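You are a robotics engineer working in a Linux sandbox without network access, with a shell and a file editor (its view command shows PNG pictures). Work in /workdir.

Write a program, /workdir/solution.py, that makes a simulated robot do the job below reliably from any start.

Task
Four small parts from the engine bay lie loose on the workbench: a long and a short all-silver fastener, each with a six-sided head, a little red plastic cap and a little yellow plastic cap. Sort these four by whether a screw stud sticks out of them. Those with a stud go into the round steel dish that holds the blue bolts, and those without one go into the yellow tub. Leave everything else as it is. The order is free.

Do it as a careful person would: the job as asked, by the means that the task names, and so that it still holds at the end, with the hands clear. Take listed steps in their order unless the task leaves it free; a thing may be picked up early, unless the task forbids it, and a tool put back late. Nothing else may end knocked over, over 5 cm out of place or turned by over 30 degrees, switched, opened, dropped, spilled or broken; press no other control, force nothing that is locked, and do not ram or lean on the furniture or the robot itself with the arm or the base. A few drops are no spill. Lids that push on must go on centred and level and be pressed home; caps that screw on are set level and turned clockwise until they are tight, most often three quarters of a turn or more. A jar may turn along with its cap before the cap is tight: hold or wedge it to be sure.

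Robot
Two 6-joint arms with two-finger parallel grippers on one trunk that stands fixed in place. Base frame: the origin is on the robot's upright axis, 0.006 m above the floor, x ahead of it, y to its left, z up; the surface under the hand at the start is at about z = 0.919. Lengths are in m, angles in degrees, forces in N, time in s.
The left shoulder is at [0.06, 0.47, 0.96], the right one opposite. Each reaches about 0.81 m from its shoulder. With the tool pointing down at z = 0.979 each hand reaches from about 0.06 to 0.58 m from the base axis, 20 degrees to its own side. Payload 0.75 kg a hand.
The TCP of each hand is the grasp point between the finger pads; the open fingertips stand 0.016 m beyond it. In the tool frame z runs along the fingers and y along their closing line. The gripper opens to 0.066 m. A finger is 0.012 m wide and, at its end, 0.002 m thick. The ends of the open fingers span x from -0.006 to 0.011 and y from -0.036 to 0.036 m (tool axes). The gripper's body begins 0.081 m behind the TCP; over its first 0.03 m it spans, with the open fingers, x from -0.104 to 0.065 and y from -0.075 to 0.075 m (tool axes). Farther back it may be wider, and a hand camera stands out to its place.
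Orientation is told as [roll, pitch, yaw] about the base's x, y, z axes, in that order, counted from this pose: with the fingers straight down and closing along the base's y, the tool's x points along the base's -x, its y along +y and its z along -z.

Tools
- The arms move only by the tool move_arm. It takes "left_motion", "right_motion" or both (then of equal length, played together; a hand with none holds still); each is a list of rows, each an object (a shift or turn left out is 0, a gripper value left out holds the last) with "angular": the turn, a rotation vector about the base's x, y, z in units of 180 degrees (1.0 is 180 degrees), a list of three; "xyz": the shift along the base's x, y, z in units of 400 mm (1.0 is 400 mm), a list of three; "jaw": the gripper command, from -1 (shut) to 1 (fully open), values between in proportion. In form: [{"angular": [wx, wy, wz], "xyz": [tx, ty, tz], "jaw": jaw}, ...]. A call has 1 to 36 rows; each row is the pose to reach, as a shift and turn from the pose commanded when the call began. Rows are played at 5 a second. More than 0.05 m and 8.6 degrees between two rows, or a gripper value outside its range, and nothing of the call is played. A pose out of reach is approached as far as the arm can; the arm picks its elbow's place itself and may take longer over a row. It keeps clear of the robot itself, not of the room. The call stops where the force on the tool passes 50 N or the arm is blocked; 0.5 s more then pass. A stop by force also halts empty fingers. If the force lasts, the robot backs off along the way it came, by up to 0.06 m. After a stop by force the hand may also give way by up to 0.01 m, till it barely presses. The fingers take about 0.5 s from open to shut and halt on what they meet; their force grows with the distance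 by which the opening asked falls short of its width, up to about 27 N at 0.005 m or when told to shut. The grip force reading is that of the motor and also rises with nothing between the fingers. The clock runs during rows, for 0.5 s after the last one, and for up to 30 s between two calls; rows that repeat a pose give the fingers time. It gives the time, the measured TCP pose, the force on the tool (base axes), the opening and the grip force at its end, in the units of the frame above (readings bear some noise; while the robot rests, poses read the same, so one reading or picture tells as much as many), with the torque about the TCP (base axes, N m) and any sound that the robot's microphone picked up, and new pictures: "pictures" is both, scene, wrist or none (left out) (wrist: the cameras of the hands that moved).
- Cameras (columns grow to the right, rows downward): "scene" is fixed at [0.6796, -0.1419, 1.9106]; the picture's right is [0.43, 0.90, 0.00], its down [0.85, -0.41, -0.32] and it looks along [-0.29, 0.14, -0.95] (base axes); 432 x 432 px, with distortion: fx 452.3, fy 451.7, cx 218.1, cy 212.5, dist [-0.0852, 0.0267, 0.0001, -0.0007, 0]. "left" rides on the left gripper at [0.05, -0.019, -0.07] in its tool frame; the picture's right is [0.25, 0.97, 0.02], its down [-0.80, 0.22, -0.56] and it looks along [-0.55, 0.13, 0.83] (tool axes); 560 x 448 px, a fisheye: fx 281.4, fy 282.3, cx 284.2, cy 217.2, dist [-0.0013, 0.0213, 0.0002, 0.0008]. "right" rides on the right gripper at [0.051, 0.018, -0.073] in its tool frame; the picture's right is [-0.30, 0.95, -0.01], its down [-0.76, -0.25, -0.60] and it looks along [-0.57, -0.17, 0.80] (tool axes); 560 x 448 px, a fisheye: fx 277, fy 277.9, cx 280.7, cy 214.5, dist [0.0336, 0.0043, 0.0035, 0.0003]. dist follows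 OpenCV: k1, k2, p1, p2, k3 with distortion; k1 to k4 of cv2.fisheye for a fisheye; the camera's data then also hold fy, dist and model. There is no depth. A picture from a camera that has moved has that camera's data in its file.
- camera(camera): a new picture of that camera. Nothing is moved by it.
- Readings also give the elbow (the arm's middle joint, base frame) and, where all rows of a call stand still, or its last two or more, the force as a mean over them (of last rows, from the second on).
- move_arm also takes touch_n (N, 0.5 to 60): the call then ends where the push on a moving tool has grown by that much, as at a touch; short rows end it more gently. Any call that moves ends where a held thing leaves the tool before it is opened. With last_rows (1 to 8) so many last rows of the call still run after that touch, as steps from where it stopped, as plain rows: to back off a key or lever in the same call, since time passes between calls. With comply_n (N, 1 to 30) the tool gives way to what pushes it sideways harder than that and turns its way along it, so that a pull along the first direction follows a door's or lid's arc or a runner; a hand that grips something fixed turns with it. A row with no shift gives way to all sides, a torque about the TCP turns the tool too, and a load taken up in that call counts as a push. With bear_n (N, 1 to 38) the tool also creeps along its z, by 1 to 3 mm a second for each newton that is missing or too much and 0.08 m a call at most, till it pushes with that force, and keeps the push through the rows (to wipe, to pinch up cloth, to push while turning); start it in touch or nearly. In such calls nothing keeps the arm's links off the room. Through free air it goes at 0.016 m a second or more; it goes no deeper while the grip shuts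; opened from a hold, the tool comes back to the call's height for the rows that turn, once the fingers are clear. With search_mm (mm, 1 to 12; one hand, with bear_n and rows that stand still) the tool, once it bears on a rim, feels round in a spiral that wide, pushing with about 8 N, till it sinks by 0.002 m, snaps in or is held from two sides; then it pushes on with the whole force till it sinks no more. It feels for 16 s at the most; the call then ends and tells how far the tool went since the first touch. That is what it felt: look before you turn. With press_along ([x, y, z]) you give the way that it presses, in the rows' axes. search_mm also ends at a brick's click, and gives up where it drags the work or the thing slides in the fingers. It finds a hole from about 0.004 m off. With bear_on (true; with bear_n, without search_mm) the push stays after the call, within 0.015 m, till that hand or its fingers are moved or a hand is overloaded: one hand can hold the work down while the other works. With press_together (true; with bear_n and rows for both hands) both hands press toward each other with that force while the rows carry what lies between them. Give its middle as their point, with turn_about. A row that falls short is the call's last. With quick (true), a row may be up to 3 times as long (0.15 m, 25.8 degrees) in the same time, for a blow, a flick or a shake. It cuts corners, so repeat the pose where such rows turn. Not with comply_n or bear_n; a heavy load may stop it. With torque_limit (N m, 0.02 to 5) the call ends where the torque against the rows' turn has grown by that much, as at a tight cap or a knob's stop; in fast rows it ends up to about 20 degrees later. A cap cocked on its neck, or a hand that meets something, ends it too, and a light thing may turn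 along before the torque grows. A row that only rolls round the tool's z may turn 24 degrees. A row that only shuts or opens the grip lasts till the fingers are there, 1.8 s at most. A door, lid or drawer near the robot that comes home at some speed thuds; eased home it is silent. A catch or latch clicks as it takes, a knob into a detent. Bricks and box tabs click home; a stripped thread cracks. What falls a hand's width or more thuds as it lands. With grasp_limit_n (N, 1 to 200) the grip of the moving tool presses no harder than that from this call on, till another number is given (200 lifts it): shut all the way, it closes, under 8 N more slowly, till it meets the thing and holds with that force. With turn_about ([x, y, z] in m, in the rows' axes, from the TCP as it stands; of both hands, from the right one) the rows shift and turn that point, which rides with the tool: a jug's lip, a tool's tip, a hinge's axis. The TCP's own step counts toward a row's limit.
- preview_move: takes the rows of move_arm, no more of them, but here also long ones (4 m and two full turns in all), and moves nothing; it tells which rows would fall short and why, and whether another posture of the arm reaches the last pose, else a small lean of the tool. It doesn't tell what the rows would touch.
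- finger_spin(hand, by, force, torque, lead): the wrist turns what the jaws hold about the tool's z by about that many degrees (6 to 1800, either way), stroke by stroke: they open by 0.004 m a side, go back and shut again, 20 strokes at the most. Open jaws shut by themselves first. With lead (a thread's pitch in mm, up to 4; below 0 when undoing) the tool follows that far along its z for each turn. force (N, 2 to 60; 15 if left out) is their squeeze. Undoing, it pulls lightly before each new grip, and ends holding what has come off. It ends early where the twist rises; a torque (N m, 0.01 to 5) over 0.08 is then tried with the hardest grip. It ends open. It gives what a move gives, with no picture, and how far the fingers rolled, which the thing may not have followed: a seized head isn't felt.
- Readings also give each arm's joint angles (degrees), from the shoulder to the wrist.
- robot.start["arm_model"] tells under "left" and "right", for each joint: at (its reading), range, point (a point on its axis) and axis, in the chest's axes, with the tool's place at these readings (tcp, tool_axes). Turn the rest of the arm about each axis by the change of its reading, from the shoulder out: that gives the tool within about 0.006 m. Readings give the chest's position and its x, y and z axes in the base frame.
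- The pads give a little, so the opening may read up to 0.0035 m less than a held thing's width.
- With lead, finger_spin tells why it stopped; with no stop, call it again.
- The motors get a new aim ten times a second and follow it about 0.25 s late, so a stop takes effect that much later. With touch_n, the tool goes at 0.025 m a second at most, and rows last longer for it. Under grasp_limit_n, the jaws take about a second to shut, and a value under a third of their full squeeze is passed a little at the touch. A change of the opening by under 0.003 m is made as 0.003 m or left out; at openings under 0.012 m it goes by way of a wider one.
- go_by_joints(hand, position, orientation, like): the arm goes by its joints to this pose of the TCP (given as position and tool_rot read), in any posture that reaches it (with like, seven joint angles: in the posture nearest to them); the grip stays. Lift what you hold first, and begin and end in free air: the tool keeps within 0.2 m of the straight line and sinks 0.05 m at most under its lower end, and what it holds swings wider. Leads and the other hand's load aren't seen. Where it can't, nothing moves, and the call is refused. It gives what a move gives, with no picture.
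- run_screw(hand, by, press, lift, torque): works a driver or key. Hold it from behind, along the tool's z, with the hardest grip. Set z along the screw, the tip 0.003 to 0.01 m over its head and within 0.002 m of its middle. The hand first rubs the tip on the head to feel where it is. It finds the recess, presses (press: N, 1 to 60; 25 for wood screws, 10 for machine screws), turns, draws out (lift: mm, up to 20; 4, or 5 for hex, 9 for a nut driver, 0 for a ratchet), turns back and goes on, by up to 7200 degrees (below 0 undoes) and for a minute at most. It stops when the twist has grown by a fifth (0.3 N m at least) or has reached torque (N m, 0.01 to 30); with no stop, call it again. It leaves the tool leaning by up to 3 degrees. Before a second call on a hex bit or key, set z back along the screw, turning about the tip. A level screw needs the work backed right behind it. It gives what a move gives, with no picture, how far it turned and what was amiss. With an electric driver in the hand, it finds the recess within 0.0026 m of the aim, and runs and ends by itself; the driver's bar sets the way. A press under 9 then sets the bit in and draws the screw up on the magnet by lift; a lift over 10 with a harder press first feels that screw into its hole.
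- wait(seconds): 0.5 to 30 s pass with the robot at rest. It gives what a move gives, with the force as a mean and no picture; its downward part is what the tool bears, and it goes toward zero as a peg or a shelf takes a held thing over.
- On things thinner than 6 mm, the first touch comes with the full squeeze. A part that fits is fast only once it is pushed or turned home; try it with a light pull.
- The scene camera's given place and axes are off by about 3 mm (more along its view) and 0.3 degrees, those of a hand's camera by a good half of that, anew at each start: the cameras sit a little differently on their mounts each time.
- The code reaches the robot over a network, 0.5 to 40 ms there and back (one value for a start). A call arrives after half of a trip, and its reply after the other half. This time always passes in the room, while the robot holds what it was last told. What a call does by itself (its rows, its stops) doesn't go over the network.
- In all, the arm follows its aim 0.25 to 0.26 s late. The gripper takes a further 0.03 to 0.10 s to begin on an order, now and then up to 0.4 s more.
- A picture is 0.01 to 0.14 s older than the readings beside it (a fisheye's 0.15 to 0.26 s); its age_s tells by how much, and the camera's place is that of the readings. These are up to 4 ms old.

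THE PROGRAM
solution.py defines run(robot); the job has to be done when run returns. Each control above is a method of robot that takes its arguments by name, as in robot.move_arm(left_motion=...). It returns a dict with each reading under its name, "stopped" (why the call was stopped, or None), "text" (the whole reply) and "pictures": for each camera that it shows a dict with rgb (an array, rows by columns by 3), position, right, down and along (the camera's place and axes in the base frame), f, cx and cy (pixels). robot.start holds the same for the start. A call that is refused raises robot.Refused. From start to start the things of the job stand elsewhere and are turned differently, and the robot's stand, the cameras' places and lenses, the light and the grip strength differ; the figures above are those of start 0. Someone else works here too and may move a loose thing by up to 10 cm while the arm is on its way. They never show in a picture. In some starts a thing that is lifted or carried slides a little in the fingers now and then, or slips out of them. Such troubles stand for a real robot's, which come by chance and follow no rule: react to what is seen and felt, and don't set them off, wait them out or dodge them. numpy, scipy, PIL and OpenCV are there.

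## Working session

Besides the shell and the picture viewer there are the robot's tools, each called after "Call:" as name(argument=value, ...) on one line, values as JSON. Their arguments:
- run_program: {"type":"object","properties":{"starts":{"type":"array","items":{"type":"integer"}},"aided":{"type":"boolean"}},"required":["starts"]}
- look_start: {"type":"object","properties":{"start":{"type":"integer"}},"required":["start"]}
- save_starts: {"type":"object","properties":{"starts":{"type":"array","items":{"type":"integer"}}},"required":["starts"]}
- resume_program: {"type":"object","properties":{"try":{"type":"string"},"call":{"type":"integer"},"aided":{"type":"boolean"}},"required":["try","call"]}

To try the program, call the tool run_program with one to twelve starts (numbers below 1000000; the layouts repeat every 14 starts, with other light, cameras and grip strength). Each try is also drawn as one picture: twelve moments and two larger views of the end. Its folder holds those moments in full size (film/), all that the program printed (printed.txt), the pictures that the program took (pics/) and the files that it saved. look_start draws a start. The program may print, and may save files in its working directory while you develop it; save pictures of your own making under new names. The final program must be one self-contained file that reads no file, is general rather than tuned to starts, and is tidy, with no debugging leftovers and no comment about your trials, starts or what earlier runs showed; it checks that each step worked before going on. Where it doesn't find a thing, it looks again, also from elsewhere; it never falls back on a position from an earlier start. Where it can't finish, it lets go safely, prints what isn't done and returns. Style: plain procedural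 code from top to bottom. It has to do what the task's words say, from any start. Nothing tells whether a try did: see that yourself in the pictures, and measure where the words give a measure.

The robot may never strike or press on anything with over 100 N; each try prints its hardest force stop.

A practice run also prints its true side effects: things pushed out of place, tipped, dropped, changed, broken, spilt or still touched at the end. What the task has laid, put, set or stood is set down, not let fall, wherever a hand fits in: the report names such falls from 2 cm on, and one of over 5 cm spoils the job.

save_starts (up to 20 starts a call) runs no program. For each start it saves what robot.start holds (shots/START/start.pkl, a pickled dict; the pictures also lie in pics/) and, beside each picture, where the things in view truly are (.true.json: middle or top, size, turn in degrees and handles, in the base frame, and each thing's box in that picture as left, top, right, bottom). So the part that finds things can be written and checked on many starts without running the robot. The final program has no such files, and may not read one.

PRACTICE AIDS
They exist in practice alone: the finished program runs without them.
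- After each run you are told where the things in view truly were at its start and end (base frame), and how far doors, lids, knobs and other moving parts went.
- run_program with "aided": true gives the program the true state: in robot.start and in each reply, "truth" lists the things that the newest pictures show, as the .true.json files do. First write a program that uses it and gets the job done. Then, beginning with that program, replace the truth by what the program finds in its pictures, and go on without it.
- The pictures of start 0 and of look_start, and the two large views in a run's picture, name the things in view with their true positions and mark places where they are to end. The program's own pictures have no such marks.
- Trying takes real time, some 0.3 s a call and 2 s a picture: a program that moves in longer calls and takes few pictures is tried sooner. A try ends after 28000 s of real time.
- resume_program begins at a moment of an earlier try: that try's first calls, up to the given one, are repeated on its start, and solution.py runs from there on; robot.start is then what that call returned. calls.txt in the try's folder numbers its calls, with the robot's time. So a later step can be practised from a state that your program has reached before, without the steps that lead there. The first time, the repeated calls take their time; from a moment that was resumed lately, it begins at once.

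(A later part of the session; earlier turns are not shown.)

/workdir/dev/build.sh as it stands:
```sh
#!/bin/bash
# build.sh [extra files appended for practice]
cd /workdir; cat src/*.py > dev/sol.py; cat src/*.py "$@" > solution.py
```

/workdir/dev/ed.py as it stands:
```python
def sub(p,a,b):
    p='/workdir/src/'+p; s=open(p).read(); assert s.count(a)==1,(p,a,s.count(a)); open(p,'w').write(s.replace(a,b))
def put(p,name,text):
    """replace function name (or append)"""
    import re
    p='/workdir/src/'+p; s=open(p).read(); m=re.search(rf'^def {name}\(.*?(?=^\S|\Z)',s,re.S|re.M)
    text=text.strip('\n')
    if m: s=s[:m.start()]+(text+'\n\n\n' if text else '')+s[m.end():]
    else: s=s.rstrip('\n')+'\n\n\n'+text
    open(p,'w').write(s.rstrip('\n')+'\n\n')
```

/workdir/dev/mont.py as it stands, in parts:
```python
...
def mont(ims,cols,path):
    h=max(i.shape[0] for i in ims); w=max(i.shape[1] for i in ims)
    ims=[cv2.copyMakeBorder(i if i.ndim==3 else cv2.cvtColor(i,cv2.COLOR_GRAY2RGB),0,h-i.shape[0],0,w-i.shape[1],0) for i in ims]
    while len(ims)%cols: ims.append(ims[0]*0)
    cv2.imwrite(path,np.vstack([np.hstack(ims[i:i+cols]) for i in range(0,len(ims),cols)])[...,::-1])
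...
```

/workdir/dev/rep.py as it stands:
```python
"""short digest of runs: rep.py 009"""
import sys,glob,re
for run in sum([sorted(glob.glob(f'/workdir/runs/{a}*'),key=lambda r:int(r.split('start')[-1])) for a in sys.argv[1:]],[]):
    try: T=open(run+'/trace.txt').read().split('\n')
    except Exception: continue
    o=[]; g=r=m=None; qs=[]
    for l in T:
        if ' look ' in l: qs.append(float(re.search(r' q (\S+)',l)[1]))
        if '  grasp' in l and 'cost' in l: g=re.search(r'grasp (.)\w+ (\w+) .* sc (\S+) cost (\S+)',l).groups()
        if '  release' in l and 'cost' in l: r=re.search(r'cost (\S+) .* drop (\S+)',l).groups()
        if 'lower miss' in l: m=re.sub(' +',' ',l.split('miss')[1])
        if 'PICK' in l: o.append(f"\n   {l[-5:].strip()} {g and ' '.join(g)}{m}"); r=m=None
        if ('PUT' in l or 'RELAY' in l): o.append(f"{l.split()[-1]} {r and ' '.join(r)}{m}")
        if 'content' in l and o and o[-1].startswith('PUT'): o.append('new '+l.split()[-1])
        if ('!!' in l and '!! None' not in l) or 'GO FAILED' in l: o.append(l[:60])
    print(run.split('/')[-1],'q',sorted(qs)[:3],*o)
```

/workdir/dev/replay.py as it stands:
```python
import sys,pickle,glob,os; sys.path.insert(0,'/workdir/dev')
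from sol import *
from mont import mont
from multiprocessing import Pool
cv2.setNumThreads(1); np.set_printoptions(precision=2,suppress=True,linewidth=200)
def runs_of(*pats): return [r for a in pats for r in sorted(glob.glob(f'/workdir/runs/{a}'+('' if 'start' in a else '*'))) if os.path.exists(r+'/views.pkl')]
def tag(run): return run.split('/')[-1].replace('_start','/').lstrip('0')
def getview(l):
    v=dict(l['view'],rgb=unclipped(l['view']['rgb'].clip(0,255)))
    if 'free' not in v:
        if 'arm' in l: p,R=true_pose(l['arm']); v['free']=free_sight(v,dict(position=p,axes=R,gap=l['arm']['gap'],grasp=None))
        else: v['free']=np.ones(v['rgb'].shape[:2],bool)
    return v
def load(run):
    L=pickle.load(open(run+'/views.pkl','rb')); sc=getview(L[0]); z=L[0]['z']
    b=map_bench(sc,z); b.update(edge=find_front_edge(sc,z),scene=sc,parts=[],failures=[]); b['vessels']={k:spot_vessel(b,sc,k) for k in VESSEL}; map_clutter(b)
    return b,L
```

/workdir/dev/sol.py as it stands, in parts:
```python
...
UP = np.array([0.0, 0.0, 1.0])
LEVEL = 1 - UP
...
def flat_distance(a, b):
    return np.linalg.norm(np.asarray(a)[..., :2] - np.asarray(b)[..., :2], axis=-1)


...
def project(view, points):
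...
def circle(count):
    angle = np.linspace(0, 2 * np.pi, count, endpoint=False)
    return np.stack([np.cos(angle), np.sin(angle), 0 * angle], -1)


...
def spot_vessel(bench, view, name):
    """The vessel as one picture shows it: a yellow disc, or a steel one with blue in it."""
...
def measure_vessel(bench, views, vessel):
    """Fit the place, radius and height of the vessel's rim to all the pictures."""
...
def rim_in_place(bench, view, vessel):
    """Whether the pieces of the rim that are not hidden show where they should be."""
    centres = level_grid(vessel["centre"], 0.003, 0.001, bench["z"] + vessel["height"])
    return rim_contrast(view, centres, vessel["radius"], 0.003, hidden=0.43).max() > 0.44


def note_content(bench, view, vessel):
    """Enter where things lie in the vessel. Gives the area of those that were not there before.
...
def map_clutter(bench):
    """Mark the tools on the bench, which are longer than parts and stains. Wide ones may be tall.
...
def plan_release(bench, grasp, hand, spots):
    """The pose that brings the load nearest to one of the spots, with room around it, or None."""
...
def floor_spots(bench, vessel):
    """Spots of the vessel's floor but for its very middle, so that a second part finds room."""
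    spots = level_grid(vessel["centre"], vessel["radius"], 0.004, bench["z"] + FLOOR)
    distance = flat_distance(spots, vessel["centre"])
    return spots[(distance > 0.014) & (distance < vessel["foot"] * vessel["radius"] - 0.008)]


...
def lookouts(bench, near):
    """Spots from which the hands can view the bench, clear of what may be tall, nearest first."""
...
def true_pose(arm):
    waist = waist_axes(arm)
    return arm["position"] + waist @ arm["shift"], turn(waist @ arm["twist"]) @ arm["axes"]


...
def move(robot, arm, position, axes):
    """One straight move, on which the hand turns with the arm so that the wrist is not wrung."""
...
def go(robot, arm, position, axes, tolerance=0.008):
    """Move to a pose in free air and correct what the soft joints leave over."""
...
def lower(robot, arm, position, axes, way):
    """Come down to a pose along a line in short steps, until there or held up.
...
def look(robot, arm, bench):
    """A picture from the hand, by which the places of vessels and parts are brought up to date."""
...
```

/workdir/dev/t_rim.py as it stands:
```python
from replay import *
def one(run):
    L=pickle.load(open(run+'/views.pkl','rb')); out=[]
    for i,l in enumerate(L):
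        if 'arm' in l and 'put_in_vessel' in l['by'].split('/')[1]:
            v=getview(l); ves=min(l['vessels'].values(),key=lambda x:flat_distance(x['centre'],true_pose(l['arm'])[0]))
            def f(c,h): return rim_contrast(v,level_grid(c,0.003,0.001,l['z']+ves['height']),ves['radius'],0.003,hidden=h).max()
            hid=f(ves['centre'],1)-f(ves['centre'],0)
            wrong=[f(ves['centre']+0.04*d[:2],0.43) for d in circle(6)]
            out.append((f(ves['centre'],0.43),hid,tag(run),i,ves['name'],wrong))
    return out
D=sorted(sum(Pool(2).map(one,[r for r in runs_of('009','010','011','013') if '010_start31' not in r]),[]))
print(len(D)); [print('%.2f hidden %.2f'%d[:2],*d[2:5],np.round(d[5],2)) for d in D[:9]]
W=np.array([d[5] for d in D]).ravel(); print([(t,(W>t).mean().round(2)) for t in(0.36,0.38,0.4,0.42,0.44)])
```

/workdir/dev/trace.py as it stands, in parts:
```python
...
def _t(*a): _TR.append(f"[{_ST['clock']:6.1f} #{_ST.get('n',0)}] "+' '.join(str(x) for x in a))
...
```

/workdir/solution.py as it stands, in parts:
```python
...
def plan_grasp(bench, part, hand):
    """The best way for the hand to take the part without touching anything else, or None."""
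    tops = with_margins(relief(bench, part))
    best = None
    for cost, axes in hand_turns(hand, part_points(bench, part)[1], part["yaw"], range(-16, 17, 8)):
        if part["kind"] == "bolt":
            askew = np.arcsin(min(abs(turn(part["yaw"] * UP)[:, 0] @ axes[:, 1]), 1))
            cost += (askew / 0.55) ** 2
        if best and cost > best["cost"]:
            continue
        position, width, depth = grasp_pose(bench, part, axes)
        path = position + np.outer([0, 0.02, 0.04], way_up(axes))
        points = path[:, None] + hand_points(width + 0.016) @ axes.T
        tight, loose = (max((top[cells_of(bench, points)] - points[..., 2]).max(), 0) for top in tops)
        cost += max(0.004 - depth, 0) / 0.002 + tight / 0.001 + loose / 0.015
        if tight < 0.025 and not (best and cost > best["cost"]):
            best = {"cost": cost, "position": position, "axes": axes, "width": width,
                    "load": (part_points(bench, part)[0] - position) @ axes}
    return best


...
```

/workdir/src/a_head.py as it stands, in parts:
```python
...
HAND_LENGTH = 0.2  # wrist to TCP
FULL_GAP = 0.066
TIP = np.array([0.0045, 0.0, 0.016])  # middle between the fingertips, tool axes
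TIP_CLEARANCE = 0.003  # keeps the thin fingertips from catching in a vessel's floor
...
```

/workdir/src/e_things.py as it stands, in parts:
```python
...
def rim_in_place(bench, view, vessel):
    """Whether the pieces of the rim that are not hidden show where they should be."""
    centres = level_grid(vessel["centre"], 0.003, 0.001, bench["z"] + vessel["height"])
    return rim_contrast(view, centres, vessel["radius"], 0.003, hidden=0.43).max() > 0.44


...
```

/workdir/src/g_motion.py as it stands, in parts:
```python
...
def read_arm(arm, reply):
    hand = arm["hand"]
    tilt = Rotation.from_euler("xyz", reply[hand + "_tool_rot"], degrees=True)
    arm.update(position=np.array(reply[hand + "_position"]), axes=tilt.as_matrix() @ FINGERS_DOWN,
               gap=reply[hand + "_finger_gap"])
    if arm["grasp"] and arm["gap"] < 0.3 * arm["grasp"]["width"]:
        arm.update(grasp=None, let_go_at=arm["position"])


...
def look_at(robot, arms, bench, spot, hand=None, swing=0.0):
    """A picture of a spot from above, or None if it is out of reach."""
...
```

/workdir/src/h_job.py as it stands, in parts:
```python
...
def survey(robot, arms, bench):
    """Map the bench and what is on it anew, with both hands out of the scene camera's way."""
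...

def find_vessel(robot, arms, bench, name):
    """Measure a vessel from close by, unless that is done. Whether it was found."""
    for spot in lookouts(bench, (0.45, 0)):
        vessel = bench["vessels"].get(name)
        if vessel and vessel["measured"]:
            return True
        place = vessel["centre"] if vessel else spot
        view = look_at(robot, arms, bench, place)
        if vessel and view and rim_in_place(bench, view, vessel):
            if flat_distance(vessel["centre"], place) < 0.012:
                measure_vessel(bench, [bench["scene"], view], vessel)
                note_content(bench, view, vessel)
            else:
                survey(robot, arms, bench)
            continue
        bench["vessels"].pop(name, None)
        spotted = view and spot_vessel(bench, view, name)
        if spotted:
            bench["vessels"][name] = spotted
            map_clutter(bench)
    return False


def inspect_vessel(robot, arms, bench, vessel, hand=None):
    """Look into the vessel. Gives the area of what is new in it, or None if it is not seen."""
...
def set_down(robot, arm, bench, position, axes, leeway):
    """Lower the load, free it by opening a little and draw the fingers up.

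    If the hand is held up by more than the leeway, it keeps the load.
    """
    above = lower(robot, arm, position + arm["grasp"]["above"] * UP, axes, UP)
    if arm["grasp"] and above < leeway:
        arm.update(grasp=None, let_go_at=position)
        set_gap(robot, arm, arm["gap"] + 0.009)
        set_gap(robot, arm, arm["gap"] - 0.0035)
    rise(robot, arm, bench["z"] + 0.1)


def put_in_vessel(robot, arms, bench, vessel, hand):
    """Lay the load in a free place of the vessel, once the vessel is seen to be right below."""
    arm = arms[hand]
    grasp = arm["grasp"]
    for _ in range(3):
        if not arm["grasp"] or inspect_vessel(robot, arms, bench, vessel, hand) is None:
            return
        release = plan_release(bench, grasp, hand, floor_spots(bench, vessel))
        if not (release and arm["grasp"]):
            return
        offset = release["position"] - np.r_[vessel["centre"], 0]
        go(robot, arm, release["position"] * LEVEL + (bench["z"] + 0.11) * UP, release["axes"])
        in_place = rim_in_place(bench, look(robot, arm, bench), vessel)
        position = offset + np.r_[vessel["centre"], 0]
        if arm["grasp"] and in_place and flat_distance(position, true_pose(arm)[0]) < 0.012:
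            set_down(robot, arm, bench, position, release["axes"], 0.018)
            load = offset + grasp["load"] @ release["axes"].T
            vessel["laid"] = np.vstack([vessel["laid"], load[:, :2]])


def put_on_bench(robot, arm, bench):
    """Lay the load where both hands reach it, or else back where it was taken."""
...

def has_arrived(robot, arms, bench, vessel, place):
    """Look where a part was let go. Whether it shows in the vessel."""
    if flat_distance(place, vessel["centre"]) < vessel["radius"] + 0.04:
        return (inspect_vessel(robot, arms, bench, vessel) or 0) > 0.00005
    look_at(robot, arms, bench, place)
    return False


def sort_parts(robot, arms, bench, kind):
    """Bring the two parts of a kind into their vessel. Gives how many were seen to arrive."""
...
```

View /tmp/v.png

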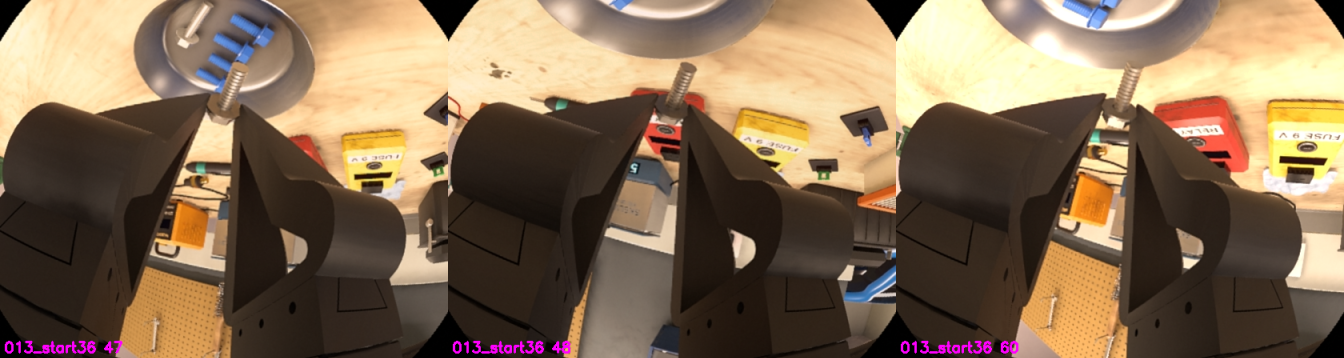

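```bash
cd /workdir/dev && sed "s/if 'arm' in l and 'put_in_vessel' in l\['by'\].split('\/')\[1\]:/if 'arm' in l and l['by'].split('\/')[0] in ('inspect_vessel','find_vessel'):/; s/runs_of('009','010','011','013')/runs_of('008','009','010','011','012','013')/; s/D\[:9\]/D[:7]/" t_rim.py > t_rim2.py; OMP_NUM_THREADS=1 python t_rim2.py; cat ../src/c_locate.py
```

```text
331
0.25 hidden 0.32 10/29 5 tub [0.37 0.46 0.3  0.24 0.25 0.31]
0.31 hidden 0.43 9/11 30 tub [0.43 0.42 0.39 0.28 0.35 0.36]
0.39 hidden 0.04 8/9 2 tub [0.22 0.23 0.24 0.35 0.29 0.21]
0.39 hidden 0.05 8/9 32 tub [0.24 0.26 0.29 0.39 0.35 0.26]
0.47 hidden 0.19 9/18 30 dish [0.28 0.27 0.27 0.26 0.22 0.22]
0.48 hidden 0.03 12/29 1 dish [0.24 0.28 0.33 0.39 0.26 0.25]
0.49 hidden 0.03 10/29 1 dish [0.24 0.29 0.32 0.4  0.26 0.26]
[(0.36, np.float64(0.1)), (0.38, np.float64(0.04)), (0.4, np.float64(0.02)), (0.42, np.float64(0.01)), (0.44, np.float64(0.0))]
# ---------------------------------------------------------------- the hand's true place

def wood_texture(view, clear=True):
    wood = np.pad(shrink(colours(view)["wood"] & clear, 2)[3:-3, 3:-3], 3)
    light = tones(blur(view["rgb"], 1.0 if view["model"] == "fisheye" else 0.1))[0]
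    return np.dstack([light, wood]).astype(np.float32)


def flat_grain(view, texture, grid):
    """The wood's grain at even contrast as it lies on the grid, and where it is seen."""
    light, wood = np.moveaxis(sample(view, texture, grid), -1, 0)
    steep = flat_distance(grid, view["position"]) < 2.6 * (view["position"][2] - grid[..., 2])
    seen = (wood > 0.99) & steep
    fine, wide = (blur(light * seen, sigma) / (blur(seen, sigma) + 1e-6) for sigma in (0.8, 3))
    grain = (fine - wide) * seen
    contrast = np.sqrt(blur(grain ** 2, 5) / (blur(seen, 5) + 1e-3))
    usual = np.median(contrast[seen]) if seen.any() else 1
    return grain / (contrast + usual + 1e-6), seen


def map_bench(scene, z):
    grid = level_grid((0.5, 0), (0.7, 1.0), MAP_STEP, z)
    grain, seen = flat_grain(scene, wood_texture(scene), grid)
    return {"z": z, "grid": grid, "grain": grain, "seen": seen}


def cells_of(bench, points):
    cells = np.round((points[..., :2] - bench["grid"][0, 0, :2]) / MAP_STEP).astype(int)
    return cells[..., 0], cells[..., 1]


def map_around(bench, place, cells):
    i, j = cells_of(bench, place)
    window = np.s_[max(i - cells, 0):i + cells, max(j - cells, 0):j + cells]
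    return bench["grid"][window], bench["grain"][window], bench["seen"][window]


def grain_shift(points, eye):
    """By how many map cells points of the bench shift for a turn and shift of the camera."""
    x, y, z = (points - eye).T
    a, b, one = x / z, y / z, np.ones(len(points))
    rows = [[-a * b * z, z + a * x, -y, one, 0 * one, -a],
            [-z - b * y, a * b * z, x, 0 * one, one, -b]]
    return np.moveaxis(np.array(rows), -1, 0) / MAP_STEP


def nudged(view, change):
    return dict(view, axes=turn(change[:3]) @ view["axes"], position=view["position"] + change[3:])


def align_patches(bench, view, texture, reach):
    """The view at the pose on which most patches of grain agree."""
    grid, mapped, known = map_around(bench, view["position"], 170)
    grain, seen = flat_grain(view, texture, grid)
    half, rim = 12, 12 + reach
    usable = cv2.blur((seen & known).astype(np.float32), (2 * half, 2 * half)) > 0.5
    cells = np.argwhere(usable[rim:-rim:10, rim:-rim:10]) * 10 + rim
    if len(cells) < 6:
        return view
    fits = np.array([cv2.matchTemplate(mapped[i - rim:i + rim, j - rim:j + rim],
                                       grain[i - half:i + half, j - half:j + half], cv2.TM_CCORR)
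                     for i, j in cells])
    shifts = np.array([peak(fit) for fit in fits]) - reach
    effect = grain_shift(grid[tuple(cells.T)], view["position"])
    triples = np.random.default_rng(0).integers(0, len(cells), (3000, 3))
    a = effect[triples].reshape(-1, 6, 6)
    changes = np.linalg.solve(a.swapaxes(1, 2) @ a + np.diag(POSE_SPREAD ** -2),
                              a.swapaxes(1, 2) @ shifts[triples].reshape(-1, 6, 1))[..., 0]
    expected = np.round(np.einsum("nij,hj->ihn", effect, changes)).astype(int)
    i, j = np.clip(expected + reach + 1, 0, 2 * reach + 2)
    fits = np.pad(ndimage.maximum_filter(fits, (1, 2, 3)), ((0, 0), (1, 1), (1, 1)))
    return nudged(view, changes[fits[np.arange(len(cells)), i, j].sum(1).argmax()])


def align_pixels(bench, view, texture):
    """The view at the nearby pose where its grain fits the map best, and their correlation."""
    cells = int(np.clip(2.4 * (view["position"][2] - bench["z"]) / MAP_STEP, 40, 150))
    grid, mapped, known = map_around(bench, view["position"], cells)
    for _ in range(25):
        grain, seen = flat_grain(view, texture, grid)
        use = shrink(seen & known, 1)
        if use.sum() < 1500:
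            return view, 0.0
        error = (grain - mapped)[use]
        power = blur(grain ** 2, 6) * blur(mapped ** 2 * seen, 6)
        likeness = (blur(grain * mapped, 6) / np.sqrt(power + 1e-6))[use]
        weight = np.clip(likeness, 0.05, 1) ** 2 / (1 + (error / 0.6) ** 2)
        slope = np.dstack(np.gradient((grain + mapped) / 2))[use]
        effect = np.einsum("ni,nij->jn", slope, grain_shift(grid[use], view["position"]))
        change = np.linalg.solve(effect * weight @ effect.T + np.diag(POSE_SPREAD ** -2),
                                 effect * weight @ error)
        view = nudged(view, change)
        if abs(change / POSE_SPREAD).max() < 0.003:
            break
    return view, np.corrcoef(grain[use], mapped[use])[0, 1]


def align(bench, view, clear=True):
    texture = wood_texture(view, clear)
    for reach in (24, 10):
        view = align_patches(bench, view, texture, reach)
    return align_pixels(bench, view, texture)


def find_bench_height(scene, views):
    """The height at which the grain that the hands see fits that of the scene picture."""
    lowest = min(view["position"][2] for view in views)
    best = [(0.0, 0.0)] * len(views)
    for z in lowest - np.arange(0.17, 0.45, 0.03):
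        bench = map_bench(scene, z)
        for index, view in enumerate(views):
            aligned, quality = align(bench, view)
            eye = scene["position"][2]
            stretch = (eye - view["position"][2]) / (eye - aligned["position"][2])
            best[index] = max(best[index], (quality, eye - (eye - z) * stretch))
    heights = [z for quality, z in best if quality > 0.45]
    return float(np.mean(heights)) if heights else None


def find_front_edge(scene, z):
    """The bench's front edge, x = offset + slope * y: the last long step from dark to light."""
    grid = level_grid((0.34, 0), (0.22, 0.3), MAP_STEP, z)
    light = tones(scene["rgb"])[0]
    lines = []
    for slope in np.arange(-0.3, 0.3, 0.005):
        strip = sample(scene, light, grid + slope * grid[..., 1:2] * [1, 0, 0])
        step = np.clip(strip[2:] - strip[:-2], -0.12, 0.12).mean(1)
        rise = (strip[2:] - strip[:-2]).mean(1)
        lines += zip(step, rise, grid[1:-1, 0, 0], itertools.repeat(slope))
    lines = np.array(lines)
    lines = lines[lines[:, 0] > 0.7 * lines[:, 0].max()]
    lines = lines[lines[:, 2] > lines[:, 2].max() - 0.01]
    return lines[lines[:, 1].argmax(), 2:]


def inside_edge(bench, points):
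    offset, slope = bench["edge"]
    return points[..., 0] - offset - slope * points[..., 1]
```

```bash
cd /workdir/dev && python - <<'E'
from ed import *
sub('e_things.py',"hidden=0.43).max() > 0.44","hidden=0.38).max() > 0.38")
sub('h_job.py','''    above = lower(robot, arm, position + arm["grasp"]["above"] * UP, axes, UP)
''','''    position = position + arm["grasp"]["above"] * UP
    above = lower(robot, arm, position, axes, UP)
    if above < -0.004:
        move(robot, arm, position - 0.002 * UP, axes)
''')
E
./build.sh dev/trace.py; cat > t_r3.py <<'E'
from replay import *
ims=[]
for a in sys.argv[1:]:
    run,i=a.split(':'); l=pickle.load(open(f'/workdir/runs/{run}/views.pkl','rb'))[int(i)]; v=getview(l); im=v['rgb'].clip(0,255).astype(np.uint8)
    for ves in l['vessels'].values():
        for p in project(v,np.r_[ves['centre'],l['z']+ves['height']]+ves['radius']*circle(40)): cv2.circle(im,tuple(int(x) for x in p),1,(255,0,255),-1)
    print(l['by']); ims.append(im[:280,60:500])
mont(ims,3,'/tmp/v.png')
E
python t_r3.py 008_start9:2 010_start29:1 009_start18:30
```

```text
find_vessel/look_at
find_vessel/look_at
inspect_vessel/look_at
```

View /tmp/v.png

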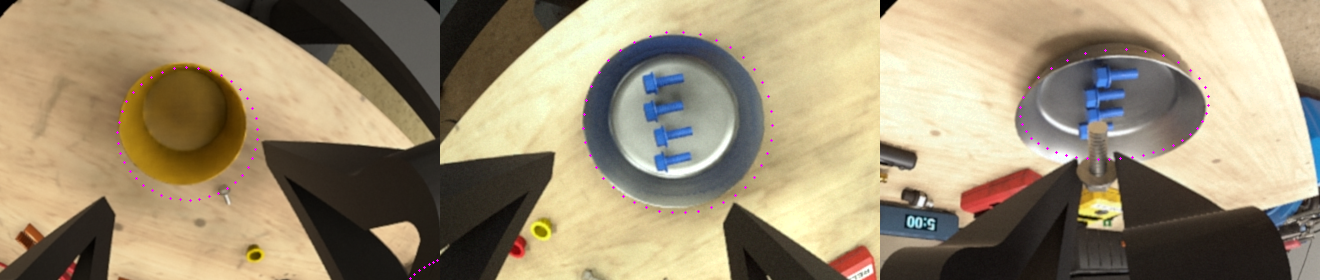

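```bash
cd /workdir && grep -h "gap asked 0 got" runs/0*/trace.txt | awk '{printf "%.1f\n",$NF}' | sort -n | head -12 | xargs; cd dev; python - <<'E'
from ed import *
put('h_job.py','find_vessel','''
def find_vessel(robot, arms, bench, name):
    """Measure a vessel from close by, unless that is done. Whether it was found."""
    for spot in lookouts(bench, (0.45, 0)):
        vessel = bench["vessels"].get(name)
        if vessel and vessel["measured"]:
            return True
        place = vessel["centre"] if vessel else spot
        view = look_at(robot, arms, bench, place)
        if vessel and flat_distance(vessel["centre"], place) > 0.025:
            survey(robot, arms, bench)
            continue
        if vessel and view:
            measure_vessel(bench, [bench["scene"], view], vessel)
            if rim_in_place(bench, view, vessel):
                note_content(bench, view, vessel)
                return True
        bench["vessels"].pop(name, None)
        spotted = view and spot_vessel(bench, view, name)
        if spotted:
            bench["vessels"][name] = spotted
            map_clutter(bench)
    return False
''')
sub('g_motion.py','arm["gap"] < 0.3 * arm["grasp"]["width"]','arm["gap"] < EMPTY_GAP')
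sub('a_head.py','FULL_GAP = 0.066\n','EMPTY_GAP, FULL_GAP = 0.0015, 0.066\n')
E
cat > empty.py <<'E'


# practice only: leave the part on the bench, carry nothing, and let the fingers shut some moves later
_PLAN=[0,None,3,None,2,5,None,7,None]; _E={}
_sg,_mv=set_gap,move
def set_gap(robot,arm,gap,force=200):
    _sg(robot,arm,gap,force)
    if gap==0:
        n=_PLAN.pop(0) if _PLAN else None; _E.clear()
        if n is not None: held=arm['gap']; _sg(robot,arm,held+0.012); arm['gap']=held; _E.update(n=n,force=force)
def move(robot,arm,p,R):
    r=_mv(robot,arm,p,R)
    if _E and arm['grasp']:
        _E['n']-=1
        if _E['n']<0: _sg(robot,arm,0,_E['force']); _t('EMPTY',arm['gap']); _E.clear(); return False
    return r
E
./build.sh dev/trace.py dev/empty.py
```

```text
10.3 10.3 10.5 10.5 10.5 10.6 10.6 10.6 11.5 11.5 11.5 11.5
```

Call:
run_program(starts=[37,9], aided=true)

```text
start 37: the program ran to its end; ended at 607 s after 390 calls; force stops 0; side effects: none; picture: runs/014_start37/film.png
truly, at the start (base frame, m): long flange bolt middle [0.356, 0.032, 0.815], turned 48.0 degrees; steel bolt dish middle [0.357, 0.253, 0.825], turned -133.0 degrees; flange bolt middle [0.369, -0.136, 0.814], turned 45.0 degrees; red blanking cap middle [0.289, -0.046, 0.816], turned -14.0 degrees; yellow bolt tub middle [0.314, -0.204, 0.836], turned 55.0 degrees; yellow blanking cap middle [0.419, -0.072, 0.815], turned 37.0 degrees; brake fluid test pen middle [0.46, 0.043, 0.818], turned -100.0 degrees; blue wing bolt middle [0.38, 0.233, 0.819], turned -133.0 degrees; blue wing bolt middle [0.368, 0.25, 0.819], turned -133.0 degrees; blue wing bolt middle [0.35, 0.261, 0.819], turned -133.0 degrees; blue wing bolt middle [0.338, 0.278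, 0.819], turned -133.0 degrees; black charger clamp middle [0.54, -0.155, 0.817], turned -89.0 degrees; red charger clamp middle [0.527, -0.292, 0.817], turned -123.0 degrees; relay tester key middle [0.548, 0.205, 0.837], slid to -0.0 (shut 0.0, open 0.001); brass hose union middle [0.58, 0.019, 0.82], turned -89.0 degrees; relay tester middle [0.578, 0.206, 0.828], turned -89.0 degrees
truly, at the end (base frame, m): long flange bolt middle [0.329, 0.253, 0.819], turned 42.0 degrees; steel bolt dish middle [0.356, 0.253, 0.825], turned -133.0 degrees; flange bolt middle [0.381, 0.279, 0.818], turned 54.0 degrees; red blanking cap middle [0.305, -0.217, 0.82], turned -24.0 degrees; yellow bolt tub middle [0.314, -0.204, 0.836], turned 55.0 degrees; yellow blanking cap middle [0.309, -0.182, 0.822], turned 128.0 degrees; blue wing bolt middle [0.337, 0.278, 0.819], turned -133.0 degrees; new blue fifteen amp fuse middle [0.471, 0.485, 0.824], turned -112.0 degrees; blue wing bolt middle [0.349, 0.261, 0.819], turned -133.0 degrees; fifteen amp spare fuse holder middle [0.471, 0.485, 0.815], turned -112.0 degrees; blue wing bolt middle [0.367, 0.25, 0.819], turned -133.0 degrees; fuse tester key middle [0.476, 0.344, 0.837], slid to -0.0 (shut 0.0, open 0.001); bench vice jaw middle [0.204, -0.781, 0.875], slid to 0.0 (shut 0.0, open 0.075); blue wing bolt middle [0.379, 0.233, 0.819], turned -133.0 degrees; fuse tester middle [0.502, 0.358, 0.828], turned -61.0 degrees; bench vice screw bar middle [0.134, -0.782, 0.853], turned to 0.0 degrees (shut 0.0, open 200.0)
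truly, parts that move: relay tester key slides from 0 (shut) to 1 (open) mm: -0 at the start, -0 to -0 on the way, -0 at the end; fuse tester key slides from 0 (shut) to 1 (open) mm: -0 at the start, -0 to -0 on the way, -0 at the end; bench vice jaw slides from 0 (shut) to 75 (open) mm: 0 at the start, 0 to 0 on the way, 0 at the end; bench vice screw bar turns from 0 (shut) to 200 (open) degrees: 0 at the start, 0 to 0 on the way, 0 at the end; middle workbench drawer slides from 0 (shut) to 527 (open) mm: 0 at the start, 0 to 0 on the way, 0 at the end; left workbench drawer slides from 0 (shut) to 527 (open) mm: 0 at the start, 0 to 0 on the way, 0 at the end; bath start key slides from 0 (shut) to 1 (open) mm: -0 at the start, -0 to -0 on the way, -0 at the end; test pen key slides from 0 (shut) to 1 (open) mm: -0 at the start, -0 to -0 on the way, -0 at the end
Both caps are in the tub.
Both bolts are in the dish.
calls 390 looks 69 clock 607.4 picks ++++++++++ relays 3 stops 0

start 9: the program ran to its end; ended at 559 s after 389 calls; force stops 0; side effects: none; picture: runs/014_start9/film.png
truly, at the start (base frame, m): long flange bolt middle [0.356, 0.032, 0.815], turned 48.0 degrees; steel bolt dish middle [0.357, 0.253, 0.825], turned -133.0 degrees; flange bolt middle [0.369, -0.136, 0.814], turned 45.0 degrees; red blanking cap middle [0.289, -0.046, 0.816], turned -14.0 degrees; yellow bolt tub middle [0.314, -0.204, 0.836], turned 55.0 degrees; yellow blanking cap middle [0.419, -0.072, 0.815], turned 37.0 degrees; blue wing bolt middle [0.38, 0.233, 0.819], turned -133.0 degrees; blue wing bolt middle [0.368, 0.25, 0.819], turned -133.0 degrees; blue wing bolt middle [0.35, 0.261, 0.819], turned -133.0 degrees; blue wing bolt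 middle [0.338, 0.278, 0.819], turned -133.0 degrees; brake fluid test pen middle [0.46, 0.043, 0.818], turned -100.0 degrees; black charger clamp middle [0.54, -0.155, 0.817], turned -89.0 degrees; red charger clamp middle [0.527, -0.292, 0.817], turned -123.0 degrees; relay tester key middle [0.548, 0.205, 0.837], slid to -0.0 (shut 0.0, open 0.001); fuse tester key middle [0.476, 0.344, 0.837], slid to -0.0 (shut 0.0, open 0.001); relay tester middle [0.578, 0.206, 0.828], turned -89.0 degrees
truly, at the end (base frame, m): long flange bolt middle [0.318, 0.25, 0.819], turned 102.0 degrees; steel bolt dish middle [0.357, 0.253, 0.825], turned -133.0 degrees; flange bolt middle [0.372, 0.278, 0.818], turned -138.0 degrees; red blanking cap middle [0.329, -0.218, 0.82], turned 63.0 degrees; yellow bolt tub middle [0.314, -0.204, 0.836], turned 55.0 degrees; yellow blanking cap middle [0.294, -0.204, 0.819], turned -6.0 degrees; blue wing bolt middle [0.338, 0.278, 0.819], turned -133.0 degrees; new blue fifteen amp fuse middle [0.471, 0.485, 0.824], turned -112.0 degrees; blue wing bolt middle [0.35, 0.261, 0.819], turned -133.0 degrees; fifteen amp spare fuse holder middle [0.471, 0.485, 0.815], turned -112.0 degrees; blue wing bolt middle [0.368, 0.25, 0.819], turned -133.0 degrees; fuse tester key middle [0.476, 0.344, 0.837], slid to -0.0 (shut 0.0, open 0.001); bench vice jaw middle [0.204, -0.781, 0.875], slid to 0.0 (shut 0.0, open 0.075); blue wing bolt middle [0.38, 0.233, 0.819], turned -133.0 degrees; fuse tester middle [0.502, 0.358, 0.828], turned -61.0 degrees; bench vice screw bar middle [0.134, -0.782, 0.853], turned to 0.0 degrees (shut 0.0, open 200.0)
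truly, parts that move: relay tester key slides from 0 (shut) to 1 (open) mm: -0 at the start, -0 to -0 on the way, -0 at the end; fuse tester key slides from 0 (shut) to 1 (open) mm: -0 at the start, -0 to -0 on the way, -0 at the end; bench vice jaw slides from 0 (shut) to 75 (open) mm: 0 at the start, 0 to 0 on the way, 0 at the end; bath start key slides from 0 (shut) to 1 (open) mm: -0 at the start, -0 to -0 on the way, -0 at the end; test pen key slides from 0 (shut) to 1 (open) mm: -0 at the start, -0 to -0 on the way, -0 at the end; bench vice screw bar turns from 0 (shut) to 200 (open) degrees: 0 at the start, 0 to 0 on the way, 0 at the end
Both caps are in the tub.
Both bolts are in the dish.
calls 389 looks 70 clock 559.0 picks ++++++++++ relays 2 stops 0
```

```bash
cd /workdir && grep -h EMPTY runs/014*/trace.txt | awk '{print $NF}' | xargs; grep -hE "EMPTY|content|PUT" runs/014_start9/trace.txt | awk '{print $(NF-3)=="dish"||$(NF-3)=="tub" ? $(NF-3) ":" $NF : ($NF=="PUT"?"PUT":"EMPTY")}' | xargs;  grep -hE "EMPTY|content|PUT" runs/014_start37/trace.txt | awk '{print $(NF-3)=="dish"||$(NF-3)=="tub" ? $(NF-3) ":" $NF : ($NF=="PUT"?"PUT":"EMPTY")}' | xargs
```

```text
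0.0 0.0 0.0 0.0 0.0 0.0 0.0 0.0 0.0 0.0
dish:0 tub:0 EMPTY PUT tub:0 PUT tub:445 tub:9 EMPTY PUT tub:32 tub:44 PUT tub:580 dish:0 EMPTY PUT dish:0 dish:0 EMPTY PUT dish:0 dish:0 PUT dish:307 EMPTY dish:0 PUT dish:229
dish:16 tub:0 EMPTY PUT tub:0 PUT tub:740 tub:9 EMPTY PUT tub:11 tub:10 PUT tub:703 EMPTY EMPTY dish:0 EMPTY PUT dish:16 dish:0 PUT dish:282 dish:21 PUT dish:443
```

```bash
cd /workdir && cat > dev/t_new.py <<'E'
import glob,collections,sys
A=collections.defaultdict(list)
for f in sorted(sum([glob.glob(f'/workdir/runs/{a}*/trace.txt') for a in sys.argv[1:]],[])):
    if '010_start31' in f: continue
    state=None; gap=0; rel=False
    for l in open(f):
        if ' look ' in l: gap=float(l.split('gap ')[1].split()[0]); i=l.split('look ')[1].split()[0]
        if 'PICK' in l: rel=False
        if 'gap asked' in l and 'asked 0 ' not in l and 'asked 66' not in l: rel=True
        if l.endswith('PUT\n') and rel: state='put'
        if 'RELAY' in l or 'EMPTY' in l: state=None; rel=False
        if '  vessel' in l: state='first'
        if '  content' in l:
            w=l.split(); A[w[-4],state or ('same' if gap>0.06 else 'held')].append((int(w[-1]),f.split('/')[-2][1:].replace('_start','/')+'/'+i)); state=None
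for k in sorted(A): v=sorted(A[k],reverse=k[1]!='put'); print(k,len(v),*[f'{a}@{b}' for a,b in v[:6]])
E
python dev/t_new.py 008 009 010 011 013 014
```

```text
('dish', 'first') 31 179@13/36/1 176@10/36/1 169@11/36/1 132@10/35/1 128@11/31/1 124@11/39/1
('dish', 'held') 65 375@09/11/53 288@09/18/30 234@09/19/75 234@09/13/29 207@13/22/36 174@08/5/39
('dish', 'put') 59 159@09/10/26 208@10/35/29 229@14/9/68 232@08/9/39 247@09/6/23 270@08/5/34
('dish', 'same') 3 16@14/37/53 0@14/9/42 0@14/9/35
('tub', 'first') 34 1085@08/9/33 641@09/11/34 218@11/36/2 205@13/36/2 197@10/36/2 171@13/22/2
('tub', 'held') 79 123@11/31/6 122@10/30/12 116@10/36/12 103@09/10/16 92@08/4/44 90@13/36/12
('tub', 'put') 62 143@10/28/8 203@08/5/26 261@09/18/9 266@09/6/15 269@08/4/10 315@10/30/8
('tub', 'same') 2 32@14/9/20 11@14/37/20
```

```bash
cd /workdir/dev && python - <<'E'
from ed import *
put('h_job.py','inspect_vessel','')
put('h_job.py','put_in_vessel','''
def put_in_vessel(robot, arms, bench, vessel, hand):
    """Lay the load in a free place of the vessel, once the vessel is seen to be right below."""
    arm = arms[hand]
    for _ in range(3):
        view = arm["grasp"] and look_at(robot, arms, bench, vessel["centre"], hand)
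        if not (view and arm["grasp"] and rim_in_place(bench, view, vessel)):
            return
        note_content(bench, view, vessel)
        release = plan_release(bench, arm["grasp"], hand, floor_spots(bench, vessel))
        if not release:
            return
        offset = release["position"] - np.r_[vessel["centre"], 0]
        load = offset + arm["grasp"]["load"] @ release["axes"].T
        go(robot, arm, release["position"] * LEVEL + (bench["z"] + 0.11) * UP, release["axes"])
        in_place = rim_in_place(bench, look(robot, arm, bench), vessel)
        position = offset + np.r_[vessel["centre"], 0]
        if arm["grasp"] and in_place and flat_distance(position, true_pose(arm)[0]) < 0.012:
            set_down(robot, arm, bench, position, release["axes"], 0.018)
            vessel["laid"] = np.vstack([vessel["laid"], load[:, :2]])
''')
put('h_job.py','has_arrived','''
def has_arrived(robot, arms, bench, vessel, place):
    """Look where a part was let go. Whether something new shows in the vessel."""
    if flat_distance(place, vessel["centre"]) > vessel["radius"] + 0.03:
        look_at(robot, arms, bench, place)
        return False
    view = look_at(robot, arms, bench, vessel["centre"])
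    return view and rim_in_place(bench, view, vessel) and note_content(bench, view, vessel) > 7e-5
''')
E
./build.sh dev/trace.py; cd ..; python - <<'E'
import glob,json,numpy as np
for s in range(14):
    f=glob.glob(f'shots/{s}/pics/*scene*.true.json')[0]; T=json.load(open(f)); T=T if isinstance(T,list) else T.get('things',T); T={t['name']:t for t in T}
    N=['long flange bolt','flange bolt','red blanking cap','yellow blanking cap','steel bolt dish','yellow bolt tub']
    C=np.array([T[n]['centre'] for n in N]); d=np.hypot(C[:,0]-0.06,abs(C[:,1])-0.47)
    R=np.array([max(T[n]['size'][:2])/2 for n in N]); G=np.linalg.norm(C[:,None,:2]-C[:,:2],axis=2)-R-R[:,None]+np.eye(6)
    print(s,round(C[1,2],2),(d*1000).astype(int),'gap part',int(1000*G[:4,:4].min()),'vessel',int(1000*G[:4,4:].min()))
E
```

```text
0 0.92 [535 470 599 498 547 439] gap part 47 vessel 20
1 0.82 [533 608 444 477 508 514] gap part 22 vessel 36
2 0.91 [461 591 535 467 315 457] gap part 70 vessel 110
3 0.84 [491 594 508 566 358 442] gap part 61 vessel 45
4 0.94 [538 589 396 693 609 476] gap part 79 vessel 31
5 0.92 [620 650 393 491 575 530] gap part 77 vessel 61
6 0.93 [487 621 394 573 544 413] gap part 31 vessel 83
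7 0.82 [560 504 445 649 490 485] gap part 51 vessel 16
8 0.94 [537 698 458 536 648 549] gap part 52 vessel 94
9 0.81 [528 455 481 535 367 367] gap part 60 vessel 35
10 0.92 [574 617 508 489 408 462] gap part 38 vessel 103
11 0.91 [627 607 327 457 487 509] gap part 108 vessel 94
12 0.92 [550 489 452 501 439 497] gap part 24 vessel 86
13 0.89 [590 670 560 647 464 541] gap part 60 vessel 27
```

```bash
cd /workdir && dev/build.sh dev/trace.py && sed -i 's|cost += (askew / 0.55) \*\* 2|cost += ((askew - 0.79) / 0.15) ** 2 + ((axes[2, 2] + 0.75) / 0.1) ** 2|' solution.py && grep -n "askew - 0.79" solution.py
```

```text
778:            cost += ((askew - 0.79) / 0.15) ** 2 + ((axes[2, 2] + 0.75) / 0.1) ** 2
```

Call:
run_program(starts=[39,6], aided=true)

```text
start 39: the program ran to its end; ended at 535 s after 334 calls; force stops 0; side effects: none; picture: runs/015_start39/film.png
truly, at the start (base frame, m): long flange bolt middle [0.49, -0.013, 0.908], turned -44.0 degrees; steel bolt dish middle [0.441, 0.165, 0.92], turned 144.0 degrees; flange bolt middle [0.582, -0.16, 0.907], turned 110.0 degrees; red blanking cap middle [0.336, -0.293, 0.909], turned -63.0 degrees; yellow bolt tub middle [0.542, -0.306, 0.93], turned -25.0 degrees; yellow blanking cap middle [0.422, -0.191, 0.908], turned -162.0 degrees; new blue fifteen amp fuse middle [0.581, 0.327, 0.918], turned -88.0 degrees; fifteen amp spare fuse holder middle [0.581, 0.327, 0.908], turned -88.0 degrees; new air filter middle [0.64, 0.51, 0.933], turned 92.0 degrees; blue wing bolt middle [0.466, 0.19, 0.913], turned 144.0 degrees; blue wing bolt middle [0.449, 0.173, 0.913], turned 144.0 degrees; brake fluid test pen middle [0.61, -0.08, 0.912], turned -66.0 degrees; blue wing bolt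 middle [0.438, 0.152, 0.913], turned 144.0 degrees; blue wing bolt middle [0.421, 0.135, 0.913], turned 144.0 degrees; red charger clamp middle [0.656, -0.424, 0.91], turned -85.0 degrees; black charger clamp middle [0.683, -0.226, 0.91], turned -73.0 degrees
truly, at the end (base frame, m): long flange bolt middle [0.477, 0.143, 0.913], turned 9.0 degrees; steel bolt dish middle [0.445, 0.163, 0.92], turned 145.0 degrees; flange bolt middle [0.406, 0.178, 0.911], turned -165.0 degrees; red blanking cap middle [0.562, -0.292, 0.916], turned -62.0 degrees; yellow bolt tub middle [0.542, -0.306, 0.93], turned -25.0 degrees; yellow blanking cap middle [0.53, -0.326, 0.913], turned -136.0 degrees; new blue fifteen amp fuse middle [0.581, 0.327, 0.918], turned -88.0 degrees; blue wing bolt middle [0.469, 0.188, 0.913], turned 145.0 degrees; blue wing bolt middle [0.453, 0.171, 0.913], turned 145.0 degrees; fifteen amp spare fuse holder middle [0.581, 0.327, 0.908], turned -88.0 degrees; blue wing bolt middle [0.441, 0.151, 0.913], turned 149.0 degrees
truly, parts that move: relay tester key slides from 0 (shut) to 2 (open) mm: -0 at the start, -0 to -0 on the way, -0 at the end; fuse tester key slides from 0 (shut) to 2 (open) mm: -0 at the start, -0 to -0 on the way, -0 at the end; charger dial turns from -60 (shut) to 60 (open) degrees: -60 at the start, -60 to -60 on the way, -60 at the end; bath start key slides from 0 (shut) to 2 (open) mm: -0 at the start, -0 to -0 on the way, -0 at the end; test pen key slides from 0 (shut) to 2 (open) mm: -0 at the start, -0 to -0 on the way, -0 at the end; middle workbench drawer slides from 0 (shut) to 588 (open) mm: 0 at the start, 0 to 0 on the way, 0 at the end
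Both caps are in the tub.
Both bolts are in the dish.
calls 334 looks 63 clock 535.1 picks ++++---+ relays 1 stops 0

start 6: the program ran to its end; ended at 291 s after 213 calls; force stops 0; side effects: none; picture: runs/015_start6/film.png
truly, at the start (base frame, m): long flange bolt middle [0.522, -0.315, 0.93], turned -26.0 degrees; steel bolt dish middle [0.459, -0.1, 0.941], turned 151.0 degrees; flange bolt middle [0.667, -0.335, 0.928], turned -67.0 degrees; red blanking cap middle [0.394, -0.261, 0.931], turned 95.0 degrees; yellow bolt tub middle [0.473, -0.494, 0.951], turned 55.0 degrees; yellow blanking cap middle [0.613, -0.317, 0.93], turned -3.0 degrees; blue wing bolt middle [0.443, -0.133, 0.934], turned 151.0 degrees; new air filter middle [0.672, 0.461, 0.955], turned -85.0 degrees
truly, at the end (base frame, m): long flange bolt middle [0.439, -0.103, 0.938], turned 0.0 degrees; steel bolt dish middle [0.459, -0.1, 0.941], turned 151.0 degrees; flange bolt middle [0.44, -0.06, 0.932], turned 82.0 degrees; red blanking cap middle [0.462, -0.511, 0.935], turned 131.0 degrees; yellow bolt tub middle [0.473, -0.494, 0.951], turned 55.0 degrees; yellow blanking cap middle [0.473, -0.469, 0.934], turned -102.0 degrees
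truly, parts that move: relay tester key slides from 0 (shut) to 2 (open) mm: -0 at the start, -0 to -0 on the way, -0 at the end; middle workbench drawer slides from 0 (shut) to 610 (open) mm: 0 at the start, 0 to 0 on the way, 0 at the end; fuse tester key slides from 0 (shut) to 2 (open) mm: -0 at the start, -0 to -0 on the way, -0 at the end; test pen key slides from 0 (shut) to 2 (open) mm: -0 at the start, -0 to -0 on the way, -0 at the end
Both caps are in the tub.
Both bolts are in the dish.
calls 213 looks 34 clock 290.5 picks ++++ relays 0 stops 0
```

```bash
cd /workdir && python dev/rep.py 015 | grep -v " cap " | cut -c1-120; awk '/PICK True/{n++} n==4' runs/015_start39/trace.txt | awk '/SEARCH/{m++} m==1' | grep -v -E "known|release|scene" | sed -E "s/ +/ /g; s/shift.*//; s/ gap 0.0[0-9]*//" | cut -c1-130 | head -26
```

```text
015_start6 q [0.74, 0.79, 0.81] 
   True r bolt 0.85 1.07 0.6 [ 186.8 #130]   GO FAILED PUT 3.08 5.9 -2.2 new 500 
   True r bolt 0.85 0.93 0.9 PUT 1.96 2.8 -0.1 new 485
015_start39 q [0.73, 0.75, 0.75] 
   True r bolt 0.90 1.02 -0.1 RELAY 1.52 2.7 -2.2 
   True l bolt 0.86 0.88 0.9 PUT 1.61 4.4 -0.3 new 487 
   False l bolt 0.82 0.94 -0.3 
   False l bolt 0.76 0.94None 
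   False l bolt 0.72 0.94None 
   True l bolt 0.77 0.94 -0.0 PUT 2.96 5.7 -0.6 new 656
[ 251.3 #194] SEARCH bolt [478.1 -4.4] yaw 318 size 38.0 sc 0.86
[ 251.3 #194] grasp left bolt [478.1 -4.4] yaw 318 size 38.0 sc 0.86 cost 0.94 [-87. -42. 0.] width 17.8 0.0s
[ 251.3 #194] grasp left bolt [478.1 -4.4] yaw 318 size 38.0 sc 0.86 cost 0.94 [-87. -42. 0.] width 17.8 0.1s
[ 251.3 #194] grasp right bolt [334. 0.] yaw 0 size 38.0 sc 0.86 cost 0.98 [ 45. -36. 0.] width 17.8 0.1s
[ 251.3 #194] grasp right bolt [478.1 -4.4] yaw 318 size 38.0 sc 0.86 cost 0.97 [ 93. -42. 0.] width 17.8 0.0s
[ 251.3 #194] grasp right bolt [478.1 -4.4] yaw 318 size 38.0 sc 0.86 cost 0.97 [ 93. -42. 0.] width 17.8 0.0s
[ 251.3 #194] grasp left bolt [334. 0.] yaw -105 size 38.0 sc 0.86 cost 0.97 [-60. -36. 0.] width 17.8 0.1s
[ 251.3 #194] WAY ('left', True)
[ 260.6 #195] move right [ 230. -470. 1124.9] [0. 0. 0.] miss [ 7.7 3.1 21.6] [-0.5 0.1 -0.7] slack 1
[ 265.2 #196] move left [ 450.4 27.1 1019.9] [-49. -20. -0.] miss [-5.5 6.2 13.9] [0.7 0.5 0.9] slack 9
[ 266.2 #198] look 31 left at [444.4 32.1 130.5] q 0.79 
[ 266.2 #198] grasp left bolt [481.4 -5.8] yaw 315 size 34.0 sc 0.82 cost 0.96 [-90. -42. 0.] width 30.3 0.1s
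[ 270.4 #199] move left [ 486.4 20.3 1003.6] [-90. -42. 0.] miss [-2.7 -2.4 12.3] [-0.3 -0.7 0.2] slack 11
[ 271.1 #200] move left [ 486.4 20.3 1003.6] [-90. -42. 0.] miss [ 0.7 -0.1 1. ] [-0.1 -0.2 -0.3] slack 10
[ 272.1 #202] look 32 left at [487.1 22.9 100.7] q 0.84 
[ 272.1 #202] grasp left bolt [478.2 -2.9] yaw 315 size 40.0 sc 0.78 cost 0.99 [ -0. -42. 0.] width 18.7 0.0s
[ 279.5 #203] move left [ 453.2 -0.2 1003.6] [ -0. -42. 0.] miss [ 2.2 3.7 12.4] [-0.1 1.6 -0.2] slack 11
[ 280.2 #204] move left [ 453.2 -0.2 1003.6] [ -0. -42. 0.] miss [-0.3 -1.1 6.1] [-0.5 -0.3 0.5] slack 4
[ 281.3 #206] look 33 left at [450.7 -4.6 102.9] q 0.76 
[ 281.3 #206] grasp left bolt [476.5 -3.3] yaw 318 size 40.0 sc 0.80 cost 0.94 [-87. -42. 0.] width 18.7 0.1s
[ 288.1 #207] move left [ 472.8 21.6 1003.6] [-87. -42. 0.] miss [-0.3 -2.7 13.5] [-1. -1. 0.1] slack 9
[ 288.8 #208] move left [ 472.8 21.6 1003.6] [-87. -42. 0.] miss [ 0.7 -1.3 7.2] [-0.5 -0.7 -0.4] slack 2
[ 289.8 #210] look 34 left at [474.2 23.5 107.4] q 0.84 
[ 289.8 #210] grasp left bolt [478. -2.2] yaw 312 size 40.0 sc 0.77 cost 0.98 [ -3. -42. 0.] width 18.7 0.0s
[ 296.6 #211] move left [ 453.1 1.7 1003.6] [ -3. -42. 0.] miss [ 0.2 4.1 13.9] [-1. 2. 0.] slack 9
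[ 297.3 #212] move left [ 453.1 1.7 1003.6] [ -3. -42. 0.] miss [ 1.2 -0.2 5.8] [-0.6 -0.2 0.2] slack 3
```

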